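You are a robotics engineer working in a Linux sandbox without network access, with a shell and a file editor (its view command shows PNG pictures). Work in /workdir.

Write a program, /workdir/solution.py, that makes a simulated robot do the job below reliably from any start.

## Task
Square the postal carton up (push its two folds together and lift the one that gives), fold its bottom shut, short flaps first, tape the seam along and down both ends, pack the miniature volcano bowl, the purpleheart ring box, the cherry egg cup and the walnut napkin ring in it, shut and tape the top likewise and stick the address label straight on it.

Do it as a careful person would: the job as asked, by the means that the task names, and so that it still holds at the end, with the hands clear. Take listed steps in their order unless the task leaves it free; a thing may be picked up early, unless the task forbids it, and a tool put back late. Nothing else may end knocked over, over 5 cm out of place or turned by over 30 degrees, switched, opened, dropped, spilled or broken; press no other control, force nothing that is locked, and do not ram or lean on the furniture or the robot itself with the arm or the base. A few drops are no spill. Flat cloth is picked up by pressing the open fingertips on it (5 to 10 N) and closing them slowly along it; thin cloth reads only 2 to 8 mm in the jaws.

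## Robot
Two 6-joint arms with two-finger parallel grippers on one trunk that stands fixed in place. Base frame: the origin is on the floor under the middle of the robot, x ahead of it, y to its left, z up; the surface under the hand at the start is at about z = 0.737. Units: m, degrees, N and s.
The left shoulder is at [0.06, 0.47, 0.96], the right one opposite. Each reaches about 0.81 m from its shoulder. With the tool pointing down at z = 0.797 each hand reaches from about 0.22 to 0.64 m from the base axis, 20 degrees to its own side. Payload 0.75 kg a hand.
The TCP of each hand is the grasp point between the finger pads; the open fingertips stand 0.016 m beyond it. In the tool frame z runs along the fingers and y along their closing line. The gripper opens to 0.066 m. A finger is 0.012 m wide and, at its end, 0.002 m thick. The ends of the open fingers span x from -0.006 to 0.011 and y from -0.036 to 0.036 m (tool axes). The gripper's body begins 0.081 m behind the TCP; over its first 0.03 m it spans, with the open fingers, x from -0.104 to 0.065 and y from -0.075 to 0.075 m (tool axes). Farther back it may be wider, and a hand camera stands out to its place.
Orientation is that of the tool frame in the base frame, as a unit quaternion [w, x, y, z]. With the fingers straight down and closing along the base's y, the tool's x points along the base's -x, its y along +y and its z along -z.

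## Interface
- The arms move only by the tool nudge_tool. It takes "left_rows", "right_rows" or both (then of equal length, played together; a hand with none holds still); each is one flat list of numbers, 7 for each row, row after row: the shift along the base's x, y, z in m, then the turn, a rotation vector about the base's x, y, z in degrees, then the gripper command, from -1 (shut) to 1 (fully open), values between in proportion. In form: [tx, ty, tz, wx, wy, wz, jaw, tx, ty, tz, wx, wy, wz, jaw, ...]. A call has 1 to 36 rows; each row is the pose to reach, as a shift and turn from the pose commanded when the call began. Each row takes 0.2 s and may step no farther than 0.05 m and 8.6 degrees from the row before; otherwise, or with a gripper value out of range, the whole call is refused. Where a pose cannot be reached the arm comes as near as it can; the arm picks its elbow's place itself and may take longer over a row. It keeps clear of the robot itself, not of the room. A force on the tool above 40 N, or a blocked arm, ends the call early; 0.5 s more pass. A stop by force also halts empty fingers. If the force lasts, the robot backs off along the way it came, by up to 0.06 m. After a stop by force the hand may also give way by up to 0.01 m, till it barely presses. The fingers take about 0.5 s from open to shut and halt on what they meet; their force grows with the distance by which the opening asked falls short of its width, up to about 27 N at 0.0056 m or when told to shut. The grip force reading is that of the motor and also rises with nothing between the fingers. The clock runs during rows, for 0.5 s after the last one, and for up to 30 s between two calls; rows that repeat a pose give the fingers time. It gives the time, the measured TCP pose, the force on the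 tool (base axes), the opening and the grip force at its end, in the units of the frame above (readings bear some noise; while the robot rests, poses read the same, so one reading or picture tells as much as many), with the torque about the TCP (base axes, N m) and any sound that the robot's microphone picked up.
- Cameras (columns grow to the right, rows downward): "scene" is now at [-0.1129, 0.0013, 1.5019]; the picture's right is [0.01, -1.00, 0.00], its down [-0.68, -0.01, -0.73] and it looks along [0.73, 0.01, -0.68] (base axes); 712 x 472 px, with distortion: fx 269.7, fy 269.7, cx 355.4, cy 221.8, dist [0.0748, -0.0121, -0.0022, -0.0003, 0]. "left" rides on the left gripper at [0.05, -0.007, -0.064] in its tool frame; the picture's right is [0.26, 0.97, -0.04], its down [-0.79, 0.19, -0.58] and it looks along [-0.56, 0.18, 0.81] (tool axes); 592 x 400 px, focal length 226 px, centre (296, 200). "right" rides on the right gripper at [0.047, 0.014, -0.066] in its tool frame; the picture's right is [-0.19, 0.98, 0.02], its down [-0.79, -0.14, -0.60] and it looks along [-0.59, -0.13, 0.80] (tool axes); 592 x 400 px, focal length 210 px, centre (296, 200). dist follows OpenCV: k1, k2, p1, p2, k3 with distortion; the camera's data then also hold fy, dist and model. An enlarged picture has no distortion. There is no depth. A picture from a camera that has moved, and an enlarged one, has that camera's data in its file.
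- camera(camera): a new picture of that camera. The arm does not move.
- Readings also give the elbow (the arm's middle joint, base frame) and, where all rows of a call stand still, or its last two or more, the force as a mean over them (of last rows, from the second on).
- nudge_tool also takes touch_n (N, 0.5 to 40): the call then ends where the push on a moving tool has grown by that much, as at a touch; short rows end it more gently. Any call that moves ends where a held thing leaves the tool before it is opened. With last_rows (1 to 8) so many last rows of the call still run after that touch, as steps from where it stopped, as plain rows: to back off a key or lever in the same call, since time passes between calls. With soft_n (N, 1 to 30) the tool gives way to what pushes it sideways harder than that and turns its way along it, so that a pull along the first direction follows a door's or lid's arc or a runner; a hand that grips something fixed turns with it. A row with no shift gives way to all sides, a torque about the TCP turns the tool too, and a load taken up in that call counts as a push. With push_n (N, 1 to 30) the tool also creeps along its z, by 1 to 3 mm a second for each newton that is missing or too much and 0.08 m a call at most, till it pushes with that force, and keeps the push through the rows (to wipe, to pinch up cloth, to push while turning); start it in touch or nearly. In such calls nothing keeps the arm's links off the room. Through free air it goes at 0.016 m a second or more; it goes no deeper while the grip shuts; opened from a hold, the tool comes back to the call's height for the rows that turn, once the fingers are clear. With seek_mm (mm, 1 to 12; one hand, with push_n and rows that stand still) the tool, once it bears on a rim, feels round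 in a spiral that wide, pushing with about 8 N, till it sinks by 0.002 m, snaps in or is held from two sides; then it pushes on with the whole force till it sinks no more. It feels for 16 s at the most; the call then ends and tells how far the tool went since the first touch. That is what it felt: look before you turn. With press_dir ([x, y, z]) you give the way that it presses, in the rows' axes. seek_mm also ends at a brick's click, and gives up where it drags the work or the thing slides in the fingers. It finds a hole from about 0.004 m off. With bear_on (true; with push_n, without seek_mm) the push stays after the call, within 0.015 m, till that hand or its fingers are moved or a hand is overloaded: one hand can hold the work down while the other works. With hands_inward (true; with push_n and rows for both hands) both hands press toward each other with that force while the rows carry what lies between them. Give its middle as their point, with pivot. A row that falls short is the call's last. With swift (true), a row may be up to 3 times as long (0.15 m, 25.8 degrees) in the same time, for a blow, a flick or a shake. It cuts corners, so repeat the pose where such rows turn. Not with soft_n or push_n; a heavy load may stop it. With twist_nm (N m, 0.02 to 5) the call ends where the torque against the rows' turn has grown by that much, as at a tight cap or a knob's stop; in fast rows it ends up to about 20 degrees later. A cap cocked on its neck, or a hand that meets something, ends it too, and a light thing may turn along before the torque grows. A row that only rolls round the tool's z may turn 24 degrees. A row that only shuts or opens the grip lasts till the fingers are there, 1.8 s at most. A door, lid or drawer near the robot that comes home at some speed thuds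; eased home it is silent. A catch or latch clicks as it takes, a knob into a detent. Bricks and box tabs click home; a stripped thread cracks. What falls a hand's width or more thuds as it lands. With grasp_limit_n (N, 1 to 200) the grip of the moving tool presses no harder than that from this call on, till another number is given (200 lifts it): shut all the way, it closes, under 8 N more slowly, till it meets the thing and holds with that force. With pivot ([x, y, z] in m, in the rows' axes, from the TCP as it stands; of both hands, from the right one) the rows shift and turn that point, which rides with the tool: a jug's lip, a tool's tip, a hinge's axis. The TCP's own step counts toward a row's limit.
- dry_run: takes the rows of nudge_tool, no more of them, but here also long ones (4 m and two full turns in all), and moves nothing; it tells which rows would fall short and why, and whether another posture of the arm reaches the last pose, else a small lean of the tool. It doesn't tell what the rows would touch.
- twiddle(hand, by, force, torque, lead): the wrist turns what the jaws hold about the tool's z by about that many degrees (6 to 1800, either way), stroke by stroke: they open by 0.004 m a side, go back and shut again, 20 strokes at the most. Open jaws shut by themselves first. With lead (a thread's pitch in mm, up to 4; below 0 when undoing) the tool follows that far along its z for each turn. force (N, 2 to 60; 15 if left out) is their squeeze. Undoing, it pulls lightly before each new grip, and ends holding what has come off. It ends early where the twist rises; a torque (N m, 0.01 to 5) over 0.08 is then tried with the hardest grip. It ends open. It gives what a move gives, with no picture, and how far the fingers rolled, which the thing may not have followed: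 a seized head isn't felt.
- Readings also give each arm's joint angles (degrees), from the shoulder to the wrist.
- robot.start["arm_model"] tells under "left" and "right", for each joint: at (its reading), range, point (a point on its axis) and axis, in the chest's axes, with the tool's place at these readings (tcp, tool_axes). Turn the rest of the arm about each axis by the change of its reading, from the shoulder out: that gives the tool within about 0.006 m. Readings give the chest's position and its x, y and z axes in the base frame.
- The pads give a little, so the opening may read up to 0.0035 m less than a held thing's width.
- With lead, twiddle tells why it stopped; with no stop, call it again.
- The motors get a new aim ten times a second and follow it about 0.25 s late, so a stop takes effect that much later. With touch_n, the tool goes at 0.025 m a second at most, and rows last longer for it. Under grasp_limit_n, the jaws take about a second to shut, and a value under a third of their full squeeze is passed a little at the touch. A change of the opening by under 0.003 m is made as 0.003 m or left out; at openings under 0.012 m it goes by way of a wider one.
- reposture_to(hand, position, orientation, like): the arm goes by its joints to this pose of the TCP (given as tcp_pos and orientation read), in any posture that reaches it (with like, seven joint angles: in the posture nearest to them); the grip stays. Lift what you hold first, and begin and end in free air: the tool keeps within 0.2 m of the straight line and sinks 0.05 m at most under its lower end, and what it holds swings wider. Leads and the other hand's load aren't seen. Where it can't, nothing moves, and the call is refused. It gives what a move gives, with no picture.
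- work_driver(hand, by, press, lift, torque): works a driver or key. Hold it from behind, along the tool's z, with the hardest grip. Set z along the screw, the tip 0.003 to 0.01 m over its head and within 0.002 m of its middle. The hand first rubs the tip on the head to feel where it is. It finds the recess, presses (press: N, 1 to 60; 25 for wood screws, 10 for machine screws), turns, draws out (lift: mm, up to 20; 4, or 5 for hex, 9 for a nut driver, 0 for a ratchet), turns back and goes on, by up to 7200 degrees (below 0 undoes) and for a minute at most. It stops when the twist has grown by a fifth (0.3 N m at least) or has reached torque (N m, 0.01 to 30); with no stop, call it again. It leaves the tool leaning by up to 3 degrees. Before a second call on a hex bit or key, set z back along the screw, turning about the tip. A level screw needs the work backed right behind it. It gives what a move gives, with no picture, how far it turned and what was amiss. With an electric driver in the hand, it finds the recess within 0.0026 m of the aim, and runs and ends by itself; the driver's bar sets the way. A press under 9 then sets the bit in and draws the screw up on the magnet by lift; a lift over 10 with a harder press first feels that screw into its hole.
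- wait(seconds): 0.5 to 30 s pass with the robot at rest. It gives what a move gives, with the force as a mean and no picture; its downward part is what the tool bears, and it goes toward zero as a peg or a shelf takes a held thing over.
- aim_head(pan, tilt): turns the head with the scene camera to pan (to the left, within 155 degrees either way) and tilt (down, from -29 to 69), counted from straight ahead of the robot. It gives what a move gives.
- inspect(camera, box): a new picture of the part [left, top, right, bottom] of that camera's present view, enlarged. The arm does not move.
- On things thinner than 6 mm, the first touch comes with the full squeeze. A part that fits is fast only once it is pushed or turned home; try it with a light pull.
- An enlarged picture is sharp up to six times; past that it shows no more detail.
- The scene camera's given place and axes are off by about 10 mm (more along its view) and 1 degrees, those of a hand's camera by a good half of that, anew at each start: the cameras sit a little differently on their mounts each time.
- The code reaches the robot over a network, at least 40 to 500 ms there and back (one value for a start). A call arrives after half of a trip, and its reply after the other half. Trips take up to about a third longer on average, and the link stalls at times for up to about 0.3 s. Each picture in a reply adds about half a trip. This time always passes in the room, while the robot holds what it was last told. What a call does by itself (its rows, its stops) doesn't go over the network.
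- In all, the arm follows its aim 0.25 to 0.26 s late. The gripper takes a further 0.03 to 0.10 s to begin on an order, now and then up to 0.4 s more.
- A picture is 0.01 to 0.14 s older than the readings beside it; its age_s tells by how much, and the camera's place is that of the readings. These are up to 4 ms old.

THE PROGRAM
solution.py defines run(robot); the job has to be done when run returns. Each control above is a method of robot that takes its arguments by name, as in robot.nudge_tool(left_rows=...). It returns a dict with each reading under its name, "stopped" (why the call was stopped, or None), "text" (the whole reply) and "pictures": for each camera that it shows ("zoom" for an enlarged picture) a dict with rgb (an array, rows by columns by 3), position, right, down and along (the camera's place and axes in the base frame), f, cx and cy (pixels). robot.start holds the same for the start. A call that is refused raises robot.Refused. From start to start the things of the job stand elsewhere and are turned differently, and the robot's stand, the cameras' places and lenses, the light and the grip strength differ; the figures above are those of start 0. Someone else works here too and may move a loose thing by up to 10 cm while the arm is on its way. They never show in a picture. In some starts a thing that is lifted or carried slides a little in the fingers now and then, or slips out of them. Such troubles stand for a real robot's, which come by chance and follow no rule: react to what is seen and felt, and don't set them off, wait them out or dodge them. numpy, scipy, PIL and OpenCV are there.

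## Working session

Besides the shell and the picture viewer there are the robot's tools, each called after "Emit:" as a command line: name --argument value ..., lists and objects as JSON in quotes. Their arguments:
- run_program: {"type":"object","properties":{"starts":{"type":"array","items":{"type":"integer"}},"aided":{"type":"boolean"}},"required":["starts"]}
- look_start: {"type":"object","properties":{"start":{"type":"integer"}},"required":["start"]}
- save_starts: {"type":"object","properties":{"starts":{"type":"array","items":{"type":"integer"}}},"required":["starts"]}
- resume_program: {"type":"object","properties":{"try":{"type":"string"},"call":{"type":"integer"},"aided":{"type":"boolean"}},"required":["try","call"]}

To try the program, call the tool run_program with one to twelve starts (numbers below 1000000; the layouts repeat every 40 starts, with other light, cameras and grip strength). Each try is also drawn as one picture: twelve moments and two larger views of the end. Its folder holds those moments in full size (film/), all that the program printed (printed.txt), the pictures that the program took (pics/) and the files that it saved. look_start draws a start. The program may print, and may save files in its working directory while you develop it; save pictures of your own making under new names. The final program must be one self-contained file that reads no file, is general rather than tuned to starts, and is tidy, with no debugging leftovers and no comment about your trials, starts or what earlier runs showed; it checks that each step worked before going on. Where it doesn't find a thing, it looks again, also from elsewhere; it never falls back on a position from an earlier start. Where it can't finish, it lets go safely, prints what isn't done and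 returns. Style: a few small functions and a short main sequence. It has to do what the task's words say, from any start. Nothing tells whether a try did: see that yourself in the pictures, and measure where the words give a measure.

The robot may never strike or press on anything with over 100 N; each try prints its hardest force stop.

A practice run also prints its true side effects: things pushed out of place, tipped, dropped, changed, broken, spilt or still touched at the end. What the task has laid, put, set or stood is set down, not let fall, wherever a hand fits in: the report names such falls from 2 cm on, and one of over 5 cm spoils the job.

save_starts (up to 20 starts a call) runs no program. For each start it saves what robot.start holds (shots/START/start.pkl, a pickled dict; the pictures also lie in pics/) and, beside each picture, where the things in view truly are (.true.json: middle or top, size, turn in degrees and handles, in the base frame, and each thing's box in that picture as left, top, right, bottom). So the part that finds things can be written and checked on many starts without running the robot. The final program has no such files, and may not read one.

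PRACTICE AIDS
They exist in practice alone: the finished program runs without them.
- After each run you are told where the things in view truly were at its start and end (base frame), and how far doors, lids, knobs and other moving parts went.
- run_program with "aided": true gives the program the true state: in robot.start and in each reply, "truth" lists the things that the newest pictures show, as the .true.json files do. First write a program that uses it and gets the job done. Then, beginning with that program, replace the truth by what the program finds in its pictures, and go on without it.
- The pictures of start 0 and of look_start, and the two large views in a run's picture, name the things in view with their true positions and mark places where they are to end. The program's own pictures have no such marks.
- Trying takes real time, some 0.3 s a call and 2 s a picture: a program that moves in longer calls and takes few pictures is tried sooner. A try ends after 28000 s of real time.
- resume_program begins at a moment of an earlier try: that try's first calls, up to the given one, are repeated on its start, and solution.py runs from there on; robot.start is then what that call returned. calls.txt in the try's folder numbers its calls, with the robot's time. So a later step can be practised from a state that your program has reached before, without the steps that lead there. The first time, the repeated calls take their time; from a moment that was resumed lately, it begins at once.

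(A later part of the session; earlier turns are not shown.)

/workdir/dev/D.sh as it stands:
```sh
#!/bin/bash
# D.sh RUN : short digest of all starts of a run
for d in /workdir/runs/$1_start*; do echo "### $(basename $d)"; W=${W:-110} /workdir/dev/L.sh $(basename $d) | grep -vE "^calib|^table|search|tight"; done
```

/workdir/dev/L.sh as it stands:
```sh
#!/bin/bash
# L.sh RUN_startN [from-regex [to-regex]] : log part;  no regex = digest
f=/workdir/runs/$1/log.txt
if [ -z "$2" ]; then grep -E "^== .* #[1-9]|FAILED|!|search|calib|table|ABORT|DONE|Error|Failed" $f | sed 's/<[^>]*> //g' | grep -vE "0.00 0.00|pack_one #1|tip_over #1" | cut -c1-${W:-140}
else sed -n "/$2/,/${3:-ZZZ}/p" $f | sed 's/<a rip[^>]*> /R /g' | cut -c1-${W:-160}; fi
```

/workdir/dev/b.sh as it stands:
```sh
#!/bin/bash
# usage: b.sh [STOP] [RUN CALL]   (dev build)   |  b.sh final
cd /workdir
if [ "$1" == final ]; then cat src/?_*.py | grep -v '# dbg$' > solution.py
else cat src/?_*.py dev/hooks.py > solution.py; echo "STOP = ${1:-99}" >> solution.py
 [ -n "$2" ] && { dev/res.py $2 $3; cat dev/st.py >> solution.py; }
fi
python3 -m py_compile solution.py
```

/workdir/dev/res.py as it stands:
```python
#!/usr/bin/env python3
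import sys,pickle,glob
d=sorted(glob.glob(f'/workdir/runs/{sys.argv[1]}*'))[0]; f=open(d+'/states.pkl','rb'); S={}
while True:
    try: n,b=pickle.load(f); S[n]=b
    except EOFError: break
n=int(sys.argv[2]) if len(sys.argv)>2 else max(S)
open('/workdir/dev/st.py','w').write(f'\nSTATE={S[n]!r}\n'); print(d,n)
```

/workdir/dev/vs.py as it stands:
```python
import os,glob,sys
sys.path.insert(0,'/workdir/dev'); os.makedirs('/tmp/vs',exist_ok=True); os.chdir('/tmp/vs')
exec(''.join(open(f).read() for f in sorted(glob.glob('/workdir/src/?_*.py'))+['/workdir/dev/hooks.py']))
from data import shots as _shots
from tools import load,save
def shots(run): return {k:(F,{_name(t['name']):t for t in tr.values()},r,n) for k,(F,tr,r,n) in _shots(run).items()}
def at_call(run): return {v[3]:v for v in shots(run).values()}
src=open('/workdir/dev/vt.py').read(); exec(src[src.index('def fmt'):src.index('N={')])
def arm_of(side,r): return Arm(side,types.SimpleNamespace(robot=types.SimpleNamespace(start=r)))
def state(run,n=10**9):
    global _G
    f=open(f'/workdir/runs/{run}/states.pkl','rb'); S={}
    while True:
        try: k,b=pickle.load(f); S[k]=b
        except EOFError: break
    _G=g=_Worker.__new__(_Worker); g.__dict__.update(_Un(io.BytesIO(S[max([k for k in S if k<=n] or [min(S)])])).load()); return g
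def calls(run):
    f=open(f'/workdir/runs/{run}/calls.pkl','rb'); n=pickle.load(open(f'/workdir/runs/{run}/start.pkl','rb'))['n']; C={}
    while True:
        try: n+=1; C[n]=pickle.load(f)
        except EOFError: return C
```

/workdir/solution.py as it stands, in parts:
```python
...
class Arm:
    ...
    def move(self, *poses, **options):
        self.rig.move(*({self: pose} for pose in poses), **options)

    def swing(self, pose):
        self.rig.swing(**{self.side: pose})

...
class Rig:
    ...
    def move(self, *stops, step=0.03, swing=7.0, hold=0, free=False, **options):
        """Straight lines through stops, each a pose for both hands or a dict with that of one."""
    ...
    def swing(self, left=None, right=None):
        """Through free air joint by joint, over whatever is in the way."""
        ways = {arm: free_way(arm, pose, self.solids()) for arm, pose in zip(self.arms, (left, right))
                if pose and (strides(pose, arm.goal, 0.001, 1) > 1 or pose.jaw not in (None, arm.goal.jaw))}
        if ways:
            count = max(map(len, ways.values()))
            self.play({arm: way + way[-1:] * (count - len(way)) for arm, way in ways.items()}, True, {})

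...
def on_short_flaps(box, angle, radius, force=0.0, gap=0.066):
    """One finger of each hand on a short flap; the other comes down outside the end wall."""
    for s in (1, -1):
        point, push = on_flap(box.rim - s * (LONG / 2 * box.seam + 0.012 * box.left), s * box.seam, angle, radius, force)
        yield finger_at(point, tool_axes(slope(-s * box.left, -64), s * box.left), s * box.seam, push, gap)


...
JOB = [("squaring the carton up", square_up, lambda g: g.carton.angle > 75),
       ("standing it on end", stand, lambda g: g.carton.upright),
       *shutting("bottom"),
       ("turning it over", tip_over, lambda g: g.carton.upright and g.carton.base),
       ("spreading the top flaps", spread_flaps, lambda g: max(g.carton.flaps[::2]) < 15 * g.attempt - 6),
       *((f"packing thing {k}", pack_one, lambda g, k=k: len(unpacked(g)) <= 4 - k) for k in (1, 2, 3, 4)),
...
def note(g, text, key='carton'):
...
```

```bash
cd /workdir; dev/D.sh 107 | cut -c1-170; echo; dev/L.sh 107_start237 "== 1 stand"
```

```text
### 107_start200
  ! 256 stopped in row 29 (right hand): the held thing left the tool
DONE
### 107_start202
  210 FAILED the fingers slipped off the folds @1098: 357 -64 734 yaw -81 tilt 0 a 2  | l -4 -8 4 F -3 4 2 g 6
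== 0 square_up #1 call 218 t 423 cpu 45
DONE
### 107_start207
  ! 395 stopped in row 5 (right hand): the held thing left the tool
  397 FAILED a thing slipped from the hand @925: 425 -45 787 yaw -19 tilt 90 a 88 bf90 bl90 tf-18 | r -1 1 -0 
== 8 pack_one #2 call 429 t 770 cpu 93
DONE
### 107_start212
  !! centre box 24 29 -17 0
DONE
### 107_start216
  520 FAILED the tape gun hangs askew @1506: 437 -50 800 yaw -18 tilt 90 a -1 
== 13 tape #1 call 539 t 995 cpu 111
DONE
### 107_start219
DONE
### 107_start230
DONE
### 107_start231
  !! no better spot ring box
  !! no better spot ring box
  !! limit 252 left 0 sing 50 52 70 0 35 35 73 -41 n_code:88/square_up:1098/push_folds:1020
  ! 264 stopped in row 17 (right hand): the force on the tool passed its limit at 48 N (the readings are from 
  267 FAILED a move was cut short @1098: 370 -217 735 yaw -97 tilt 1 a 135 tb-13 | l 3 -3 4 F -4 1 0 g 66 | r 
== 13 tape #1 call 702 t 1271 cpu 156
DONE
### 107_start235
DONE
### 107_start237
== 2 fold_short_flaps #1 call 245 t 455 cpu 56
  !! centre box -46 13 -26 0
== 2 fold_short_flaps #2 call 263 t 508 cpu 62
  !! centre box -51 -2 -18 0
  ! 275 stopped in row 25 (right hand): the force on the tool passed its limit at 46 N (the readings are from 
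  278 FAILED a move was cut short @1151: 422 -67 861 yaw 163 tilt 90 a 89 bl68 br113 | l -0 1 1 F -0 -2 -0 g 2
== 2 fold_short_flaps #3 call 286 t 560 cpu 68
  ! 289 stopped in row 25 (right hand): the force on the tool passed its limit at 40 N (the readings are from 
  292 FAILED a move was cut short @1151: 410 -83 861 yaw 163 tilt 90 a 88 bb2 bl81 br115 | l 0 0 -0 F -2 3 3 g
== 2 fold_short_flaps #4 call 300 t 589 cpu 70
  !! centre box -28 -29 -17 0
  ! 312 stopped in row 27 (right hand): the force on the tool passed its limit at 40 N (the readings are from 
  315 FAILED a move was cut short @1151: 428 -71 862 yaw 162 tilt 90 a 86 bb22 bf-7 bl72 br156 tb11 | l 2 1 -0
== 2 fold_short_flaps #5 call 323 t 640 cpu 76
  ! 336 stopped in row 12 (left hand): the arm was blocked (hand on something outside)
  339 FAILED a move was cut short @1192: 435 -49 861 yaw 160 tilt 90 a 87 bb21 bl76 br95 tb3 | l 0 0 -1 F -0 2
== 3 fold_long_flaps #1 call 347 t 699 cpu 80
  ! 351 stopped in row 12 (left hand): the arm was blocked (hand on something outside)
  354 FAILED a move was cut short @1192: 439 -31 861 yaw 160 tilt 90 a 87 bb21 bl76 br95 tb3 | l -0 0 -0 F -2 
== 3 fold_long_flaps #2 call 362 t 728 cpu 83
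  ! 366 stopped in row 12 (left hand): the arm was blocked (hand on something outside)
  369 FAILED a move was cut short @1192: 442 -13 861 yaw 160 tilt 90 a 87 bb20 bl75 br95 tb3 | l 1 0 -0 F 3 -1
== 3 fold_long_flaps #3 call 377 t 757 cpu 85
  !! centre box 11 43 -20 0
  ! 390 stopped in row 12 (left hand): the arm was blocked (hand on something outside)
  393 FAILED a move was cut short @1192: 437 -40 861 yaw 160 tilt 90 a 87 bb20 bl76 br95 tb3 | l 2 -0 -1 F 5 -
== 3 fold_long_flaps #4 call 401 t 808 cpu 90
  ! 405 stopped in row 12 (left hand): the arm was blocked (hand on something outside)
  408 FAILED a move was cut short @1192: 439 -23 861 yaw 160 tilt 90 a 87 bb20 bl75 br95 tb3 | l -0 0 -0 F -5 
== 3 fold_long_flaps #5 call 416 t 836 cpu 93
  ! 420 stopped in row 12 (left hand): the arm was blocked (hand on something outside)
  423 FAILED a move was cut short @1192: 442 -6 861 yaw 160 tilt 90 a 87 bb21 bl76 br95 tb2 | l -0 0 -0 F -2 2
ABORT Traceback (most recent call last):
    raise Failed(reason)
<run_path>.Failed: a move was cut short
### 107_start238
  430 FAILED the volcano bowl was moved @925: 421 -50 790 yaw -19 tilt 90 a 88 tb-24
== 8 pack_one #2 call 438 t 793 cpu 100
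== 8 pack_one #3 call 460 t 825 cpu 105
DONE
### 107_start37
  ! 240 stopped in row 28 (left hand): the held thing left the tool
  !! limit 353 right 40 sing 7 74 -15 0 131 -77 7 33 odule_as_main:203/_run_code:88/tape:1517
  ! 432 stopped in row 5 (left hand): the held thing left the tool
  434 FAILED a thing slipped from the hand @929: 426 -53 787 yaw -19 tilt 90 a 88 tf-20 | l 1 -1 1 F 0 0 0 g 1
== 8 pack_one #2 call 470 t 827 cpu 95
DONE

== 1 stand #0 call 220 t 386 cpu 46
  stand ease 1.0
  search carton 0.39 0.58
  225 carton 0.51 401 -131 -88 94 0 0 -0 0 | e -3 -0 yaw -89 tilt 0 a 92 
  230 pinch: 402 -134 738 yaw -89 tilt 2 a 92 bb-10 | r 2 -0 1 F 1 5 -3 g 3
  232 hang: 416 -57 861 yaw 162 tilt 86 a 89 bb-3 | r 3 -3 0 F 1 1 0 g 2
  236 carton 0.47 391 -123 -18 91 -0 1 4 -0 | e -1 2 yaw 162 tilt 90 a 89 
== 2 fold_short_flaps #0 call 236 t 425 cpu 54
  241 short: 413 -51 861 yaw 162 tilt 90 a 86 bb-4 bf-4 bl71 br152 | l -10 -2 2 F -3 1 6 g 25 | r 17 8 48 F 3 0 32 g 24
  245 carton 0.41 354 -112 -26 89 -1 42 -1 91 | e -1 2 yaw 153 tilt 90 a 91 bl41
== 2 fold_short_flaps #1 call 245 t 455 cpu 56
  !! centre box -46 13 -26 0
  247 carton 0.41 354 -112 -26 89 -1 42 -1 91 | e -1 2 yaw 153 tilt 90 a 91 bl41 br92
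  251 tipped: 427 -54 861 yaw 161 tilt 90 a 90 bl41 br92 | l 5 2 -1 F -4 4 2 g 53 | r -0 -1 -0 F -2 -0 2 g 53
  254 carton 0.50 402 -125 -19 90 -2 42 -0 91 | e -1 2 yaw 161 tilt 90 a 90 bl41
  259 short: 384 -52 861 yaw 164 tilt 90 a 92 bf6 bl47 br98 | l 5 -7 39 F 0 -3 27 g 24 | r 15 -13 7 F 4 -2 4 g 23
  263 carton 0.47 349 -127 -18 92 1 42 -0 91 | e -1 1 yaw 162 tilt 90 a 88 bl41
== 2 fold_short_flaps #2 call 263 t 508 cpu 62
  !! centre box -51 -2 -18 0
  265 carton 0.48 349 -127 -18 92 1 42 -0 91 | e -1 1 yaw 162 tilt 90 a 88 bl41 br92
  269 tipped: 431 -54 861 yaw 161 tilt 90 a 87 bl41 br92 | l 6 3 0 F -4 3 2 g 53 | r 0 0 -1 F -1 -0 3 g 53
  272 carton 0.51 403 -124 -19 93 1 42 0 91 | e -0 2 yaw 161 tilt 90 a 87 bl41
  ! 275 stopped in row 25 (right hand): the force on the tool passed its limit at 46 N (the readings are from after the stop)
  278 FAILED a move was cut short @1151: 422 -67 861 yaw 163 tilt 90 a 89 bl68 br113 | l -0 1 1 F -0 -2 -0 g 25 | r 0 -0 0 F -0 0 0 g 36
  286 carton 0.50 388 -136 -18 91 -0 49 0 91 | e -1 1 yaw 162 tilt 90 a 89 bl50
== 2 fold_short_flaps #3 call 286 t 560 cpu 68
  ! 289 stopped in row 25 (right hand): the force on the tool passed its limit at 40 N (the readings are from after the stop)
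  292 FAILED a move was cut short @1151: 410 -83 861 yaw 163 tilt 90 a 88 bb2 bl81 br115 | l 0 0 -0 F -2 3 3 g 24 | r 0 0 -0 F 5 4 1 g 36
  300 carton 0.51 372 -154 -17 91 -1 49 4 91 | e -0 1 yaw 162 tilt 90 a 89 bb2 bl50
== 2 fold_short_flaps #4 call 300 t 589 cpu 70
  !! centre box -28 -29 -17 0
  302 carton 0.50 372 -154 -17 91 -0 49 4 91 | e -1 1 yaw 162 tilt 90 a 89 bb2 bl50 br92
  306 tipped: 427 -54 861 yaw 163 tilt 90 a 88 bb2 bl50 br92 | l 2 2 -1 F -4 6 3 g 53 | r 0 -2 -2 F -1 -1 1 g 53
  309 carton 0.51 401 -124 -17 93 -0 49 4 91 | e -1 2 yaw 163 tilt 90 a 88 bb2 bl50
  ! 312 stopped in row 27 (right hand): the force on the tool passed its limit at 40 N (the readings are from after the stop)
  315 FAILED a move was cut short @1151: 428 -71 862 yaw 162 tilt 90 a 86 bb22 bf-7 bl72 br156 tb11 | l 2 1 -0 F -2 4 -1 g 24 | r 1 1 4 F 2 2 5 g 24
  323 carton 0.45 400 -128 -19 93 -4 60 10 110 | e -1 2 yaw 161 tilt 90 a 87 bb10 bl60
== 2 fold_short_flaps #5 call 323 t 640 cpu 76
  328 short: 427 -63 861 yaw 160 tilt 90 a 89 bb34 bf-3 bl126 br154 | l -1 0 -0 F -3 2 2 g 25 | r 7 8 29 F -0 2 20 g 25
  332 carton 0.50 399 -133 -19 92 -3 76 18 94 | e -1 3 yaw 161 tilt 90 a 88 bb18 bl76
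== 3 fold_long_flaps #0 call 332 t 671 cpu 78
  ! 336 stopped in row 12 (left hand): the arm was blocked (hand on something outside)
  339 FAILED a move was cut short @1192: 435 -49 861 yaw 160 tilt 90 a 87 bb21 bl76 br95 tb3 | l 0 0 -1 F -0 2 -1 g 66 | r 1 0 0 F -1 -3 1 g 66
  347 carton 0.50 405 -116 -20 93 -1 75 19 94 | e -1 2 yaw 160 tilt 90 a 87 bb18 bl75
== 3 fold_long_flaps #1 call 347 t 699 cpu 80
  ! 351 stopped in row 12 (left hand): the arm was blocked (hand on something outside)
  354 FAILED a move was cut short @1192: 439 -31 861 yaw 160 tilt 90 a 87 bb21 bl76 br95 tb3 | l -0 0 -0 F -2 2 -0 g 66 | r 0 0 0 F -2 -2 -1 g 66
  362 carton 0.46 408 -99 -20 93 -1 76 19 95 | e -1 2 yaw 160 tilt 90 a 87 bb18 bl75
== 3 fold_long_flaps #2 call 362 t 728 cpu 83
  ! 366 stopped in row 12 (left hand): the arm was blocked (hand on something outside)
  369 FAILED a move was cut short @1192: 442 -13 861 yaw 160 tilt 90 a 87 bb20 bl75 br95 tb3 | l 1 0 -0 F 3 -1 0 g 66 | r 1 0 1 F 2 1 1 g 66
  377 carton 0.45 411 -82 -20 93 -1 75 19 94 | e -1 2 yaw 159 tilt 90 a 87 bb18 bl75
== 3 fold_long_flaps #3 call 377 t 757 cpu 85
  !! centre box 11 43 -20 0
  379 carton 0.44 411 -82 -20 93 -1 75 19 94 | e -1 2 yaw 159 tilt 90 a 87 bb18 bl75 br95 tb3
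  383 tipped: 432 -55 861 yaw 160 tilt 90 a 87 bb18 bl75 br95 tb3 | l 5 3 1 F -5 6 2 g 53 | r 1 -1 -1 F -2 -2 3 g 53
  386 carton 0.48 403 -124 -19 93 -1 75 18 94 | e -0 2 yaw 160 tilt 90 a 87 bb18 bl75
  ! 390 stopped in row 12 (left hand): the arm was blocked (hand on something outside)
  393 FAILED a move was cut short @1192: 437 -40 861 yaw 160 tilt 90 a 87 bb20 bl76 br95 tb3 | l 2 -0 -1 F 5 -3 1 g 66 | r -0 -0 -0 F -1 -0 -3 g 66
  401 carton 0.48 406 -108 -20 93 -1 75 19 94 | e -1 2 yaw 160 tilt 90 a 87 bb18 bl75
== 3 fold_long_flaps #4 call 401 t 808 cpu 90
  ! 405 stopped in row 12 (left hand): the arm was blocked (hand on something outside)
  408 FAILED a move was cut short @1192: 439 -23 861 yaw 160 tilt 90 a 87 bb20 bl75 br95 tb3 | l -0 0 -0 F -5 5 -1 g 66 | r 1 0 1 F 0 -1 2 g 66
  416 carton 0.46 408 -92 -20 93 -1 75 19 94 | e -1 2 yaw 160 tilt 90 a 87 bb18 bl75
== 3 fold_long_flaps #5 call 416 t 836 cpu 93
  ! 420 stopped in row 12 (left hand): the arm was blocked (hand on something outside)
  423 FAILED a move was cut short @1192: 442 -6 861 yaw 160 tilt 90 a 87 bb21 bl76 br95 tb2 | l -0 0 -0 F -2 2 -0 g 66 | r 0 0 0 F 1 -0 1 g 66
  431 carton 0.45 411 -75 -20 93 -1 75 19 94 | e -2 1 yaw 160 tilt 90 a 87 bb18 bl75
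ABORT Traceback (most recent call last):
  File "solution.py", line 1812, in run
    for g.k in range(g.k, min(STOP, len(JOB))): until(g, *JOB[g.k][1:])
                                                ~~~~~^^^^^^^^^^^^^^^^^^
  File "solution.py", line 1679, in until
    raise Failed(reason)
<run_path>.Failed: a move was cut short
```

```bash
cd /workdir && grep -h "^calib" runs/107_*/log.txt | cut -c1-150; ls runs | grep ^107; head -30 runs/107_start237/log.txt | cut -c1-170; cat dev/sh.py; cd dev; python3 sh.py 107_start237:241,259,328 107_start212:$(grep -m1 "short:" ../runs/107_start212/log.txt | awk '{print $1}')
```

```text
calib 52 0.50 1.5 | -9 -2 8 -3 -6 -17 | 0 0 0 -2 -3 -3 41 1 0 -1 | 8 2 -0 -4 -22 -2 10 1 0 0
calib 51 0.65 1.6 | -3 -5 -2 -12 -3 -23 | -8 -3 -0 1 31 -12 -8 0 4 -1 | -3 -5 -0 4 5 -2 -34 1 -2 1
calib 57 0.72 1.8 | 5 -5 -3 17 -20 -3 | 4 -3 -0 4 -1 -26 -42 -2 3 -1 | -6 -3 0 -1 10 7 -22 1 -1 1
calib 48 0.64 1.9 | 6 0 11 15 -5 -16 | 7 2 0 0 -9 -0 -20 -2 -0 -1 | 8 4 0 1 -33 22 8 0 0 -0
calib 53 0.48 1.4 | 5 3 -17 -15 12 -6 | 11 -2 -0 -2 -24 -16 -13 -5 2 -2 | -7 -3 -0 -3 23 15 -38 3 -3 4
calib 47 0.64 1.8 | 3 -5 3 2 3 -0 | -2 3 -0 -2 4 15 -24 2 -0 -2 | 9 2 -0 3 -31 4 -18 -2 1 1
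calib 40 0.45 1.1 | 18 -10 -15 3 -4 -25 | 1 -0 -0 1 23 -24 -8 -1 0 2 | 9 3 0 -4 -55 21 -7 -1 2 -0
calib 49 0.52 1.4 | 7 -5 -2 7 -11 -2 | 6 -1 -0 1 -31 3 18 -0 0 0 | 13 -2 -0 1 -21 -16 -0 -1 1 -0
calib 46 0.55 2.0 | 5 3 8 -4 -8 -4 | -1 3 -0 -2 4 1 6 0 0 -3 | 5 1 -0 5 -16 -5 1 -1 -1 2
calib 56 0.58 1.6 | 7 2 -12 -16 1 -20 | -2 -4 0 1 4 -8 -18 -3 3 -1 | -7 -3 -0 -4 32 5 -7 1 -4 3
calib 48 0.69 2.0 | 2 -12 12 -13 1 -1 | -7 -1 -0 4 3 19 -12 3 2 -2 | 17 -1 -0 1 -33 -20 4 -4 0 1
calib 53 0.44 1.6 | 22 -4 -14 -10 -9 -6 | -1 -3 -0 0 3 -9 -19 -2 4 -1 | -9 -3 -0 -3 32 6 -9 0 -2 3
107_start200
107_start202
107_start207
107_start212
107_start216
107_start219
107_start230
107_start231
107_start235
107_start237
107_start238
107_start37
calib 56 0.58 1.6 | 7 2 -12 -16 1 -20 | -2 -4 0 1 4 -8 -18 -3 3 -1 | -7 -3 -0 -4 32 5 -7 1 -4 3
  search carton 0.00 0.00
  89 carton 0.58 443 -208 -83 2 -0 -0 0 -0 | e -2 2 yaw -83 tilt 0 a 2 
  106 carton 0.58 443 -208 -83 2 -0 0 0 -0 | e -2 2 yaw -83 tilt 0 a 2 
  search tape gun 0.00 0.00
  108 tape gun 0.83 468 -449 -14 | e 1 1 yaw -15
  search label feeder 0.00 0.00
  110 label feeder 0.89 602 75 6 | e -4 1 yaw -84
  search screw rack 0.00 0.00
  112 screw rack 0.72 535 220 -2
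  search egg cup 0.00 0.00
  search napkin ring 0.00 0.00
  search ring box 0.00 0.00
  search volcano bowl 0.00 0.00
table edge 263 6
table e 6.4
== 0 square_up #0 call 130 t 195 cpu 27
  place 443 -208 -83 -> 400 -200 -90 bench 400 -125 740
  shift napkin ring left 380 32 740 -> 320 210 740 -40 -37 -37 -36 -35 -35 -34 -33 -33 -32 -31 -30 -29 ease 100 100 -1.00
  139 grip: 383 29 751 yaw -77 tilt 0 z -6 27 tip 377 34 7 | l -1 0 -4 F 3 -3 5 g 48
  146 put: 322 206 755 yaw -116 tilt 1 z -2 32 tip 320 214 10 | l 1 1 -0 F 2 -2 2 g 48
  shift volcano bowl right 502 5 740 -> 470 70 740 20 -52 -48 -48 -46 -46 -45 -45 -44 -44 -44 -43 -42 ease -40 84 -0.77
  search volcano bowl 0.20 0.62
  162 grip: 503 5 746 yaw -123 tilt 0 z -5 18 tip 510 13 7 | r 2 2 1 F -1 -1 2 g 41
  167 put: 472 71 749 yaw -103 tilt 1 z -2 21 tip 476 80 9 | r 3 2 3 F -5 -6 2 g 41
  slide 4 -50 -87 0
  173 carton 0.51 443 -208 -83 2 -0 -0 0 -0 | e -2 2 yaw -83 tilt 0 a 2 
  178 carton 0.58 402 -202 -88 2 -0 -0 0 0 | e -2 1 yaw -89 tilt 0 a 2 
  place 402 -202 -88 -> 402 -202 -88 bench 400 -125 740
  180 carton 0.54 402 -201 -88 2 -0 -0 0 0 | e -2 2 yaw -89 tilt 0 a 2 
# sh.py RUN:CALL ... -> pics/m.png
from vs import *
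A=[a.split(':') for a in sys.argv[1:]]; S={r:at_call(r) for r,_ in A}
ims=[cv2.putText(np.ascontiguousarray(cv2.resize(load(S[r][int(n)][0])['rgb'],(600,400),interpolation=cv2.INTER_AREA)),f'{r[9:]}:{n}',(2,16),0,.6,(255,255,0),2) for r,ns in A for n in ns.split(',')]
tile(ims,2 if len(ims) in(1,2,4) else 3)
```

View /workdir/pics/m.png

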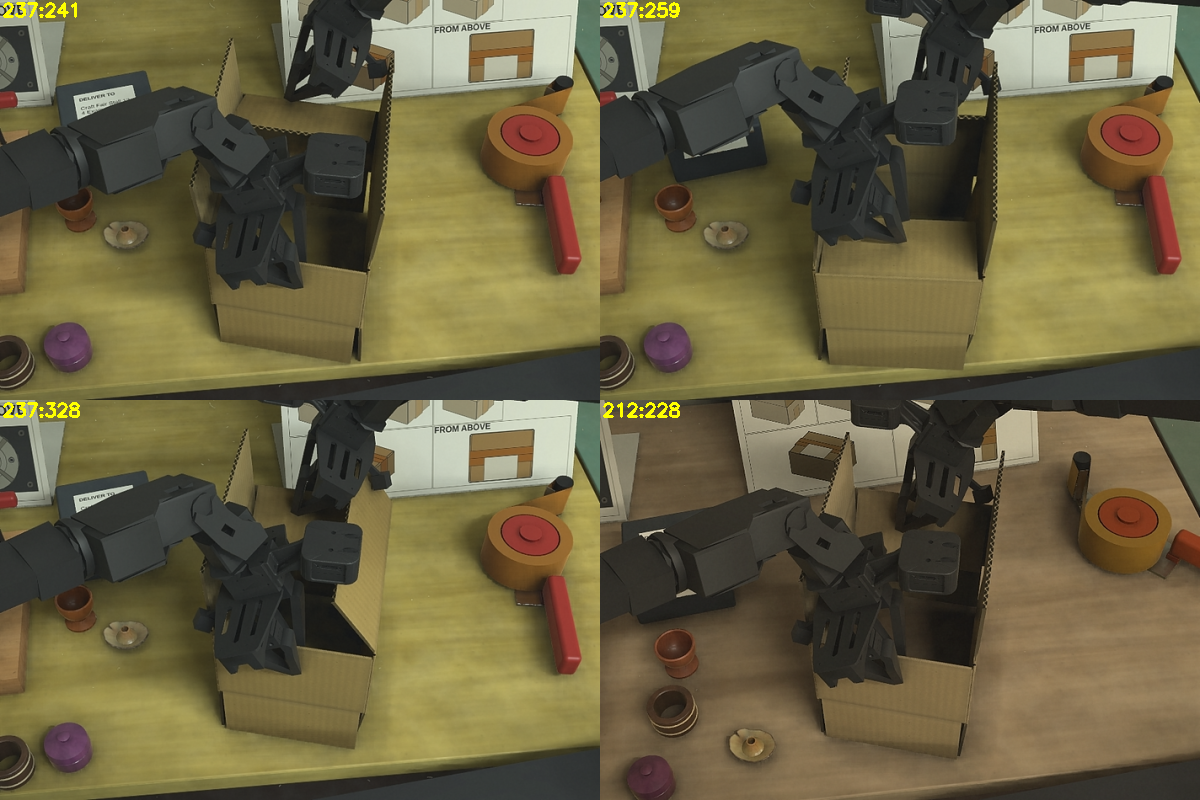

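```bash
cd /workdir && grep -c "fold_short_flaps #0" runs/{08[2-9],09?,10?}_*/log.txt | awk -F: '{s+=$2} END{print s}'; grep "fold_short_flaps #[1-9]\|fold_long_flaps #[1-9]\|spread_flaps #[1-9]" runs/{08[2-9],09?,10?}_*/log.txt | cut -c1-80; echo; grep -h "table e " runs/{09?,10?}_*/log.txt | awk '{print $3}' | sort -n | tr '\n' ' '; echo; grep " short:" runs/10[017]_*/log.txt | sed 's/runs.//; s/.log.txt: *[0-9]* short://; s/yaw.*tilt 90//' | cut -c1-140 | head -60
```

```text
180
runs/083_start5/log.txt:== 11 fold_short_flaps #1 call 557 t 1158 cpu 94
runs/083_start5/log.txt:== 11 fold_short_flaps #2 call 566 t 1191 cpu 96
runs/083_start5/log.txt:== 11 fold_short_flaps #3 call 575 t 1222 cpu 97
runs/087_start15/log.txt:== 6 spread_flaps #1 call 563 t 854 cpu 81
runs/087_start15/log.txt:== 6 spread_flaps #2 call 588 t 898 cpu 86
runs/087_start15/log.txt:== 6 spread_flaps #3 call 602 t 922 cpu 94
runs/087_start15/log.txt:== 6 spread_flaps #4 call 614 t 952 cpu 97
runs/087_start15/log.txt:== 6 spread_flaps #5 call 629 t 980 cpu 99
runs/087_start26/log.txt:== 11 fold_short_flaps #1 call 491 t 912 cpu 85
runs/087_start26/log.txt:== 12 fold_long_flaps #1 call 509 t 971 cpu 88
runs/087_start26/log.txt:== 12 fold_long_flaps #2 call 516 t 979 cpu 89
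runs/087_start26/log.txt:== 12 fold_long_flaps #3 call 523 t 987 cpu 90
runs/087_start26/log.txt:== 12 fold_long_flaps #4 call 530 t 995 cpu 92
runs/087_start26/log.txt:== 12 fold_long_flaps #5 call 537 t 1002 cpu 93
runs/088_start7/log.txt:== 11 fold_short_flaps #1 call 493 t 1050 cpu 84
runs/088_start7/log.txt:== 11 fold_short_flaps #2 call 510 t 1096 cpu 86
runs/088_start7/log.txt:== 11 fold_short_flaps #3 call 527 t 1141 cpu 89
runs/088_start7/log.txt:== 11 fold_short_flaps #4 call 544 t 1186 cpu 92
runs/088_start7/log.txt:== 11 fold_short_flaps #5 call 561 t 1231 cpu 94
runs/089_start11/log.txt:== 12 fold_long_flaps #1 call 569 t 1077 cpu 107
runs/089_start11/log.txt:== 12 fold_long_flaps #2 call 589 t 1137 cpu 119
runs/089_start11/log.txt:== 12 fold_long_flaps #3 call 607 t 1197 cpu 124
runs/089_start11/log.txt:== 12 fold_long_flaps #4 call 625 t 1250 cpu 128
runs/089_start11/log.txt:== 12 fold_long_flaps #5 call 643 t 1302 cpu 133
runs/089_start2/log.txt:== 6 spread_flaps #1 call 389 t 760 cpu 68
runs/089_start2/log.txt:== 6 spread_flaps #2 call 397 t 783 cpu 70
runs/091_start18/log.txt:== 12 fold_long_flaps #1 call 557 t 1111 cpu 98
runs/092_start27/log.txt:== 12 fold_long_flaps #1 call 570 t 1151 cpu 102
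runs/092_start55/log.txt:== 3 fold_long_flaps #1 call 319 t 553 cpu 66
runs/092_start55/log.txt:== 3 fold_long_flaps #2 call 338 t 612 cpu 70
runs/092_start55/log.txt:== 3 fold_long_flaps #3 call 357 t 663 cpu 75
runs/092_start55/log.txt:== 3 fold_long_flaps #4 call 376 t 714 cpu 78
runs/092_start55/log.txt:== 3 fold_long_flaps #5 call 395 t 765 cpu 83
runs/107_start237/log.txt:== 2 fold_short_flaps #1 call 245 t 455 cpu 56
runs/107_start237/log.txt:== 2 fold_short_flaps #2 call 263 t 508 cpu 62
runs/107_start237/log.txt:== 2 fold_short_flaps #3 call 286 t 560 cpu 68
runs/107_start237/log.txt:== 2 fold_short_flaps #4 call 300 t 589 cpu 70
runs/107_start237/log.txt:== 2 fold_short_flaps #5 call 323 t 640 cpu 76
runs/107_start237/log.txt:== 3 fold_long_flaps #1 call 347 t 699 cpu 80
runs/107_start237/log.txt:== 3 fold_long_flaps #2 call 362 t 728 cpu 83
runs/107_start237/log.txt:== 3 fold_long_flaps #3 call 377 t 757 cpu 85
runs/107_start237/log.txt:== 3 fold_long_flaps #4 call 401 t 808 cpu 90
runs/107_start237/log.txt:== 3 fold_long_flaps #5 call 416 t 836 cpu 93

-2.4 -1.9 -1.5 -1.5 -1.5 -1.1 -1.0 -0.9 -0.9 -0.8 -0.7 -0.7 -0.5 -0.4 -0.3 -0.3 -0.0 0.2 0.6 0.6 0.7 0.7 0.7 1.0 1.0 1.1 1.2 1.2 1.4 1.4 1.4 1.5 1.5 1.6 1.6 1.7 1.8 1.8 2.0 2.0 2.1 2.1 2.1 2.2 2.3 2.4 2.4 2.5 2.5 2.6 2.8 2.9 3.0 3.1 3.1 3.2 3.2 3.2 3.3 3.3 3.3 3.3 3.3 3.5 3.6 3.7 3.7 3.8 4.0 4.1 4.3 4.4 4.5 4.6 4.6 4.7 4.9 5.0 5.1 5.9 6.0 6.3 6.4 7.5 8.3 8.6 9.0 9.2 
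100_start42 438 -61 858  a 84 bl156 br154 | l -3 -1 3 F -2 2 6 g 25 | r 7 -2 -0 F -2 -2 6 g 24
100_start42 419 -40 784  a 88 bb90 bf90 bl90 br90 tl150 tr142 | l 3 -1 4 F -3 5 4 g 24 | r 5 2 14 F -5 -4 17 g 26
100_start44 431 -59 867  a 86 bb-8 bl154 br154 | l -6 -3 1 F -0 0 6 g 24 | r 5 -1 4 F 3 1 6 g 24
100_start44 428 -44 793  a 88 bb90 bf90 bl90 br90 tl148 tr140 | l 2 1 6 F -3 5 6 g 24 | r 3 2 10 F -3 -3 14 g 30
100_start46 435 -64 869  a 86 bb-7 bl152 br154 | l -3 -1 3 F -1 -1 5 g 25 | r 6 -1 7 F 2 1 6 g 24
100_start46 430 -52 794  a 88 bb90 bf90 bl90 br90 tl150 tr139 | l 5 0 4 F 0 1 5 g 25 | r 4 -1 13 F -2 -4 17 g 29
100_start47 426 -58 863  a 87 bb-6 bl151 br156 | l 0 1 2 F -4 8 -1 g 23 | r -0 0 0 F 0 0 -1 g 24
100_start47 424 -46 787  a 88 bb90 bf90 bl90 br90 tl151 tr142 | l 2 -0 4 F -1 1 5 g 24 | r 4 -1 11 F -3 -5 14 g 27
100_start48 447 -67 865  a 86 bb-5 bl153 br148 | l -2 -1 10 F -6 9 5 g 25 | r 8 -4 9 F 1 -0 5 g 23
100_start48 425 -43 791  a 88 bb90 bf90 bl90 br90 tl151 tr141 | l 5 2 4 F -4 7 4 g 24 | r 5 2 11 F -4 -3 15 g 28
100_start50 421 -59 873  a 86 bb-6 bl153 br155 | l -3 0 0 F -7 10 4 g 25 | r 4 -2 6 F 3 1 6 g 24
100_start50 426 -43 799  a 88 bb90 bf90 bl90 br90 tl155 tr142 | l 2 -0 1 F -2 5 4 g 24 | r 4 0 12 F -3 -5 15 g 28
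100_start51 445 -63 866  a 85 bb-8 bl156 br155 | l -6 -2 -1 F -2 0 8 g 25 | r 5 -4 1 F 2 0 5 g 24
100_start51 430 -45 792  a 88 bb90 bf90 bl90 br90 tl153 tr142 | l 3 4 4 F -3 6 5 g 24 | r 5 2 9 F -4 -4 16 g 28
100_start52 441 -62 872  a 88 bl153 br157 | l 0 0 1 F -3 8 -1 g 25 | r -0 0 0 F 0 1 -1 g 24
100_start52 438 -38 797  a 88 bb90 bf90 bl90 br90 tl152 tr142 | l 3 2 2 F -6 7 5 g 24 | r 3 -0 7 F -1 -3 17 g 30
100_start62 439 -63 866  a 86 bb-7 bl154 br155 | l -4 -2 0 F 0 -3 5 g 24 | r 6 -3 5 F 1 -0 5 g 24
100_start62 429 -42 792  a 88 bb90 bf90 bl90 br90 tl150 tr140 | l 4 0 5 F -2 4 5 g 24 | r 5 1 13 F -2 -3 15 g 28
100_start68 441 -61 867  a 86 bl155 br157 | l -7 -2 -1 F -3 1 4 g 25 | r 6 -3 6 F 2 -0 5 g 23
100_start68 437 -40 793  a 88 bb90 bf90 bl90 br90 tl152 tr142 | l 1 1 1 F 0 -2 -0 g 25 | r 1 -0 1 F 3 1 -1 g 27
100_start95 435 -59 868  a 85 bb-9 bl156 br151 | l -8 -2 8 F -6 8 6 g 24 | r 4 -4 1 F 3 0 6 g 24
100_start95 433 -54 794  a 88 bb90 bf90 bl90 br90 tl152 tr142 | l 2 -1 1 F -1 2 5 g 24 | r 4 2 12 F -3 -4 17 g 27
101_start100 442 -67 873  a 85 bb-4 bl155 br156 | l -5 -1 1 F -1 -2 5 g 25 | r 8 -3 6 F 3 0 6 g 23
101_start101 438 -70 872  a 87 bl150 br155 | l -3 -3 -0 F -2 1 4 g 25 | r 5 -3 9 F 1 -1 6 g 25
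101_start101 431 -51 798  a 88 bb90 bf90 bl90 br90 tl150 tr140 | l 5 -2 4 F 1 -2 3 g 25 | r 6 -1 12 F -3 -4 13 g 29
101_start105 433 -66 875  a 87 bl154 br154 | l -3 -2 2 F -0 -2 5 g 25 | r 4 -1 3 F 2 -2 5 g 24
101_start105 425 -44 800  a 88 bb90 bf90 bl90 br90 tl151 tr139 | l 5 3 3 F -2 3 5 g 24 | r 3 -1 13 F -5 -6 15 g 28
101_start106 423 -58 868  a 85 bb-3 bl154 br154 | l -3 -1 3 F -4 5 7 g 25 | r 7 -3 4 F 1 1 5 g 24
101_start106 425 -46 794  a 88 bb90 bf90 bl90 br90 tl150 tr140 | l 3 1 3 F -2 4 5 g 24 | r 4 1 13 F -3 -6 17 g 28
101_start133 441 -69 865  a 85 bb-10 bl155 br155 | l -0 1 1 F -3 8 -1 g 23 | r -0 1 2 F -6 -3 -0 g 24
101_start133 438 -51 790  a 88 bb90 bf90 bl90 br90 tl152 tr140 | l 4 2 4 F -5 7 5 g 24 | r 4 1 11 F -1 -3 16 g 28
101_start81 434 -65 869  a 85 bl156 br155 | l -7 -3 6 F -6 8 7 g 23 | r 8 -3 7 F 2 0 6 g 23
101_start81 430 -43 795  a 88 bb90 bf90 bl92 br90 tl153 tr142 | l 2 -0 4 F -2 4 5 g 24 | r 4 0 14 F -3 -5 19 g 26
101_start83 431 -59 869  a 88 bb-4 bl153 br153 | l -2 -0 3 F -3 4 5 g 25 | r 5 0 6 F 1 0 6 g 25
101_start83 424 -45 795  a 88 bb90 bf90 bl90 br90 tl151 tr142 | l 5 0 3 F -2 3 4 g 24 | r 5 -1 14 F -5 -6 19 g 27
101_start85 434 -65 858  a 85 bl154 br154 | l -5 -3 3 F -1 -1 7 g 25 | r 6 -3 5 F 3 -1 6 g 25
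101_start85 430 -48 784  a 88 bb90 bf90 bl90 br90 tl147 tr140 | l 3 -2 7 F -0 -0 6 g 25 | r 4 1 13 F -4 -4 16 g 28
101_start89 427 -66 869  a 87 bl157 br156 | l -6 -2 3 F -6 8 2 g 23 | r 6 -3 3 F 4 2 2 g 23
101_start89 409 -49 795  a 88 bb90 bf90 bl90 br90 tl153 tr142 | l 3 -0 1 F -2 5 5 g 24 | r 6 -1 14 F -3 -4 16 g 26
101_start94 437 -63 861  a 86 bb-4 bl152 br156 | l -5 -1 -1 F -3 2 4 g 25 | r 5 -1 5 F 0 -2 5 g 25
101_start94 426 -41 786  a 88 bb90 bf90 bl90 br90 tl156 tr142 | l 2 1 -1 F -5 6 4 g 25 | r 5 -0 12 F -3 -4 17 g 27
101_start96 443 -61 875  a 85 bb-11 bl154 br154 tl5 | l -5 -3 4 F -1 -2 9 g 25 | r 9 -3 9 F 1 -1 6 g 23
101_start96 426 -46 800  a 88 bb90 bf90 bl90 br90 tl152 tr141 | l 1 0 3 F -5 6 6 g 24 | r 4 1 12 F -3 -4 15 g 27
107_start200 426 -66 864  a 86 bl156 br153 | l -0 0 -0 F 2 -1 0 g 24 | r -0 -0 0 F -4 -3 -1 g 24
107_start200 424 -50 789  a 88 bb90 bf90 bl90 br90 tl152 tr142 | l 4 2 3 F -3 6 5 g 24 | r 4 -0 13 F -4 -4 15 g 26
107_start202 425 -52 858  a 87 bl155 br156 | l -3 -0 1 F -2 4 4 g 24 | r 8 -4 6 F 2 -1 6 g 23
107_start202 421 -43 784  a 88 bb90 bf90 bl90 br90 tl152 tr142 | l 3 1 2 F -3 4 4 g 24 | r 4 -0 11 F -3 -4 14 g 28
107_start207 426 -60 862  a 85 bl154 br157 | l -6 -2 0 F -0 -0 6 g 23 | r 6 -3 4 F 1 -0 5 g 24
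107_start207 429 -44 787  a 88 bb90 bf90 bl90 br90 tl152 tr142 | l 4 2 2 F -5 7 4 g 24 | r 5 -1 13 F -2 -4 17 g 27
107_start212 423 -55 872  a 88 bl151 br155 | l -4 -3 1 F -1 -1 5 g 24 | r 4 0 8 F 1 -0 7 g 24
107_start212 436 -42 797  a 88 bb90 bf90 bl90 br90 tl151 tr142 | l 3 -0 4 F 0 -0 5 g 24 | r 5 -0 12 F -2 -4 16 g 27
107_start216 421 -62 875  a 85 bl153 br154 | l -5 -2 1 F 0 -2 6 g 26 | r 7 -1 5 F 1 -0 6 g 25
107_start216 427 -50 800  a 88 bb90 bf90 bl90 br90 tl151 tr141 | l 0 -1 3 F 1 -1 4 g 25 | r 4 0 15 F -2 -3 10 g 26
107_start219 425 -56 860  a 85 bl156 br152 | l -4 -3 4 F 0 -2 7 g 25 | r 5 -1 2 F 1 -1 5 g 24
107_start219 427 -46 786  a 88 bb90 bf90 bl90 br90 tl153 tr142 | l 4 2 0 F -3 7 5 g 24 | r 4 2 11 F -2 -4 15 g 27
107_start230 414 -51 872  a 85 bl155 br150 | l -8 -4 9 F -4 4 6 g 25 | r 3 -1 4 F 3 -1 4 g 25
107_start230 430 -46 798  a 88 bb90 bf90 bl90 br90 tl157 tr139 | l 5 0 -1 F -4 8 3 g 24 | r 6 1 12 F -3 -4 18 g 30
107_start231 426 -98 859  a 87 bb-2 bl149 br155 tl7 | l 1 -0 1 F -4 7 3 g 25 | r 8 -1 12 F -1 -1 6 g 25
107_start231 417 -86 785  a 88 bb90 bf90 bl90 br90 tl152 tr142 | l 2 -1 2 F -2 3 5 g 24 | r 3 -0 14 F -5 -5 19 g 27
107_start235 426 -58 861  a 86 bl156 br155 | l -3 0 1 F -5 6 4 g 24 | r 5 -2 2 F 1 -0 6 g 23
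```

```bash
cd /workdir && dev/b.sh 3 107_start237 236 && cat >> solution.py <<'E'
def probe(g):
    def go(*steps, **options):
        g.move(*(on_short_flaps(g.carton, *step) for step in steps), **options)
    g.swing(*on_short_flaps(g.carton, -15, 0.1))
    go((-25, 0.06), free=True)
    note(g, 'start')
    for s in ((0, 0.055, 1), (20, 0.052, 4), (45, 0.05, 5), (70, 0.046, 5), (95, 0.042, 5), (125, 0.042, 5)):
        go(s, step=0.007); note(g, str(s))
    raise RuntimeError
JOB[2] = ('', probe, lambda g: True)
E
tail -c 300 dev/st.py | head -c 100
```

```text
/workdir/runs/107_start237 236
00\x00\x00\x00\x00\x00\x00\x00\x00\x00\x00\x00\x00\x00\x00\x00\x00\x00\x00\x00\x00\x00\x00\x00\x00\x
```

Emit:
resume_program --try "107_start237" --call 236 --aided true

```text
start 237: the program ran to its end; ended at 452 s after 21 calls; force stops 0; side effects: none; picture: runs/108_start237/film.png
truly, at the start (base frame, m): postal carton middle [0.436, -0.135, 0.736], turned -83.0 degrees; miniature volcano bowl middle [0.504, 0.003, 0.746], turned -122.0 degrees; postal carton inside top [0.392, -0.14, 0.813], turned -83.0 degrees; purpleheart ring box middle [0.324, 0.14, 0.756], turned 10.0 degrees; cherry egg cup middle [0.514, 0.127, 0.756], turned 144.0 degrees; walnut napkin ring middle [0.384, 0.031, 0.751], turned -77.0 degrees; address label middle [0.606, 0.074, 0.81], turned -84.0 degrees; postal carton left bottom flap middle [0.349, -0.115, 0.743], turned to 0.0 degrees (shut 90.0, open 0.0); postal carton front bottom flap middle [0.348, -0.145, 0.736], turned to 0.0 degrees (shut 90.0, open 0.0); postal carton left wall middle [0.433, -0.105, 0.743], turned to 2.0 degrees (shut 90.0, open 0.0); postal carton back bottom flap middle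 [0.366, -0.294, 0.745], turned to 0.0 degrees (shut 90.0, open 0.0); postal carton back wall middle [0.454, -0.284, 0.745], turned to 178.0 degrees (shut 90.0, open 0.0); postal carton left top flap middle [0.517, -0.095, 0.743], turned to 0.0 degrees (shut 90.0, open 0.0); postal carton front top flap middle [0.525, -0.124, 0.736], turned to 0.0 degrees (shut 90.0, open 0.0); jaw screw middle [0.446, 0.222, 0.768], turned 178.0 degrees; postal carton back top flap middle [0.542, -0.273, 0.745], turned to 0.0 degrees (shut 90.0, open 0.0)
truly, at the end (base frame, m): postal carton middle [0.448, -0.074, 0.861], turned 149.0 degrees; miniature volcano bowl middle [0.472, 0.071, 0.746], turned -103.0 degrees; postal carton inside top [0.409, -0.14, 0.905], turned 149.0 degrees; purpleheart ring box middle [0.324, 0.14, 0.756], turned 10.0 degrees; cherry egg cup middle [0.514, 0.127, 0.756], turned 144.0 degrees; walnut napkin ring middle [0.318, 0.204, 0.751], turned -116.0 degrees; address label middle [0.606, 0.074, 0.81], turned -84.0 degrees; postal carton left bottom flap middle [0.468, -0.174, 0.921], turned to 69.3 degrees (shut 90.0, open 0.0); postal carton right bottom flap middle [0.345, -0.104, 0.92], turned to 71.7 degrees (shut 90.0, open 0.0); postal carton front bottom flap middle [0.449, -0.073, 0.95], turned to -1.4 degrees (shut 90.0, open 0.0); postal carton back bottom flap middle [0.364, -0.203, 0.95], turned to -1.0 degrees (shut 90.0, open 0.0); postal carton left wall middle [0.498, -0.194, 0.861], turned to 87.5 degrees (shut 90.0, open 0.0); postal carton right wall middle [0.314, -0.084, 0.861], turned to 87.5 degrees (shut 90.0, open 0.0); postal carton back wall middle [0.364, -0.203, 0.861], turned to 92.5 degrees (shut 90.0, open 0.0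); postal carton left top flap middle [0.498, -0.193, 0.776], turned to 0.3 degrees (shut 90.0, open 0.0); postal carton right top flap middle [0.314, -0.084, 0.776], turned to -0.0 degrees (shut 90.0, open 0.0)
truly, parts that move: postal carton left bottom flap turns from 90 (shut) to 0 (open) degrees: 0 at the start, 0 to 123.1 on the way, 69.3 at the end; postal carton front bottom flap turns from 90 (shut) to 0 (open) degrees: 0 at the start, -1.4 to 0.1 on the way, -1.4 at the end; postal carton left wall turns from 90 (shut) to 0 (open) degrees: 2 at the start, 2 to 135 on the way, 87.5 at the end; postal carton back bottom flap turns from 90 (shut) to 0 (open) degrees: 0 at the start, -9.5 to 1.1 on the way, -1 at the end; postal carton back wall turns from 90 (shut) to 0 (open) degrees: 178 at the start, 45 to 178 on the way, 92.5 at the end; postal carton left top flap turns from 90 (shut) to 0 (open) degrees: 0 at the start, 0 to 0.4 on the way, 0.3 at the end; postal carton front top flap turns from 90 (shut) to 0 (open) degrees: 0 at the start, -0.6 to 2.3 on the way, -0.1 at the end; postal carton back top flap turns from 90 (shut) to 0 (open) degrees: 0 at the start, 0 to 0 on the way, 0 at the end
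```

```bash
cd /workdir && dev/L.sh 108_start237 "==" ABORT; cd dev; python3 sh.py 108_start237:$(grep -E "start:|\): " ../runs/108_start237/log.txt | awk '{print $1}' | tail -6 | paste -sd,)
```

```text
== 2 probe #0 call 236 t 425 cpu 1
  239 start: 417 -52 861 yaw 162 tilt 90 a 89  | l 1 2 -3 F 1 -1 2 g 66 | r -0 -1 2 F 3 2 2 g 66
  241 (0, 0.055, 1): 421 -56 861 yaw 161 tilt 90 a 85 bl8 br8 | l -2 -1 2 F -7 8 -2 g 66 | r 3 -3 -3 F 10 2 0 g 66
  243 (20, 0.052, 4): 423 -56 861 yaw 160 tilt 90 a 84 bl22 br23 | l -1 -1 2 F -9 10 -0 g 65 | r 2 -2 -3 F 12 2 2 g 65
  245 (45, 0.05, 5): 420 -56 861 yaw 159 tilt 90 a 87 bl48 br49 | l -1 -2 0 F -8 8 2 g 66 | r 1 -3 -3 F 8 0 2 g 65
  247 (70, 0.046, 5): 420 -55 861 yaw 159 tilt 90 a 87 bl68 br70 | l 0 -2 2 F -6 7 4 g 66 | r 2 -2 3 F 8 2 8 g 66
  249 (95, 0.042, 5): 421 -51 861 yaw 159 tilt 90 a 88 bb-2 bl71 br102 | l 3 3 -7 F 2 -2 5 g 66 | r 5 2 19 F 2 0 27 g 66
  251 (125, 0.042, 5): 423 -50 862 yaw 159 tilt 90 a 87 bl69 br128 | l 4 4 -2 F 6 -6 3 g 66 | r 7 8 43 F -6 0 35 g 66
ABORT st recent call last):Traceback (most recent call last):
  File "/workdir/dev/sh.py", line 4, in <module>
    ims=[cv2.putText(np.ascontiguousarray(cv2.resize(load(S[r][int(n)][0])['rgb'],(600,400),interpolation=cv2.INTER_AREA)),f'{r[9:]}:{n}',(2,16),0,.6,(255,255,0),2) for r,ns in A for n in ns.split(',')]
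                                                               ~~~^^^
ValueError: invalid literal for int() with base 10: 'for'
```

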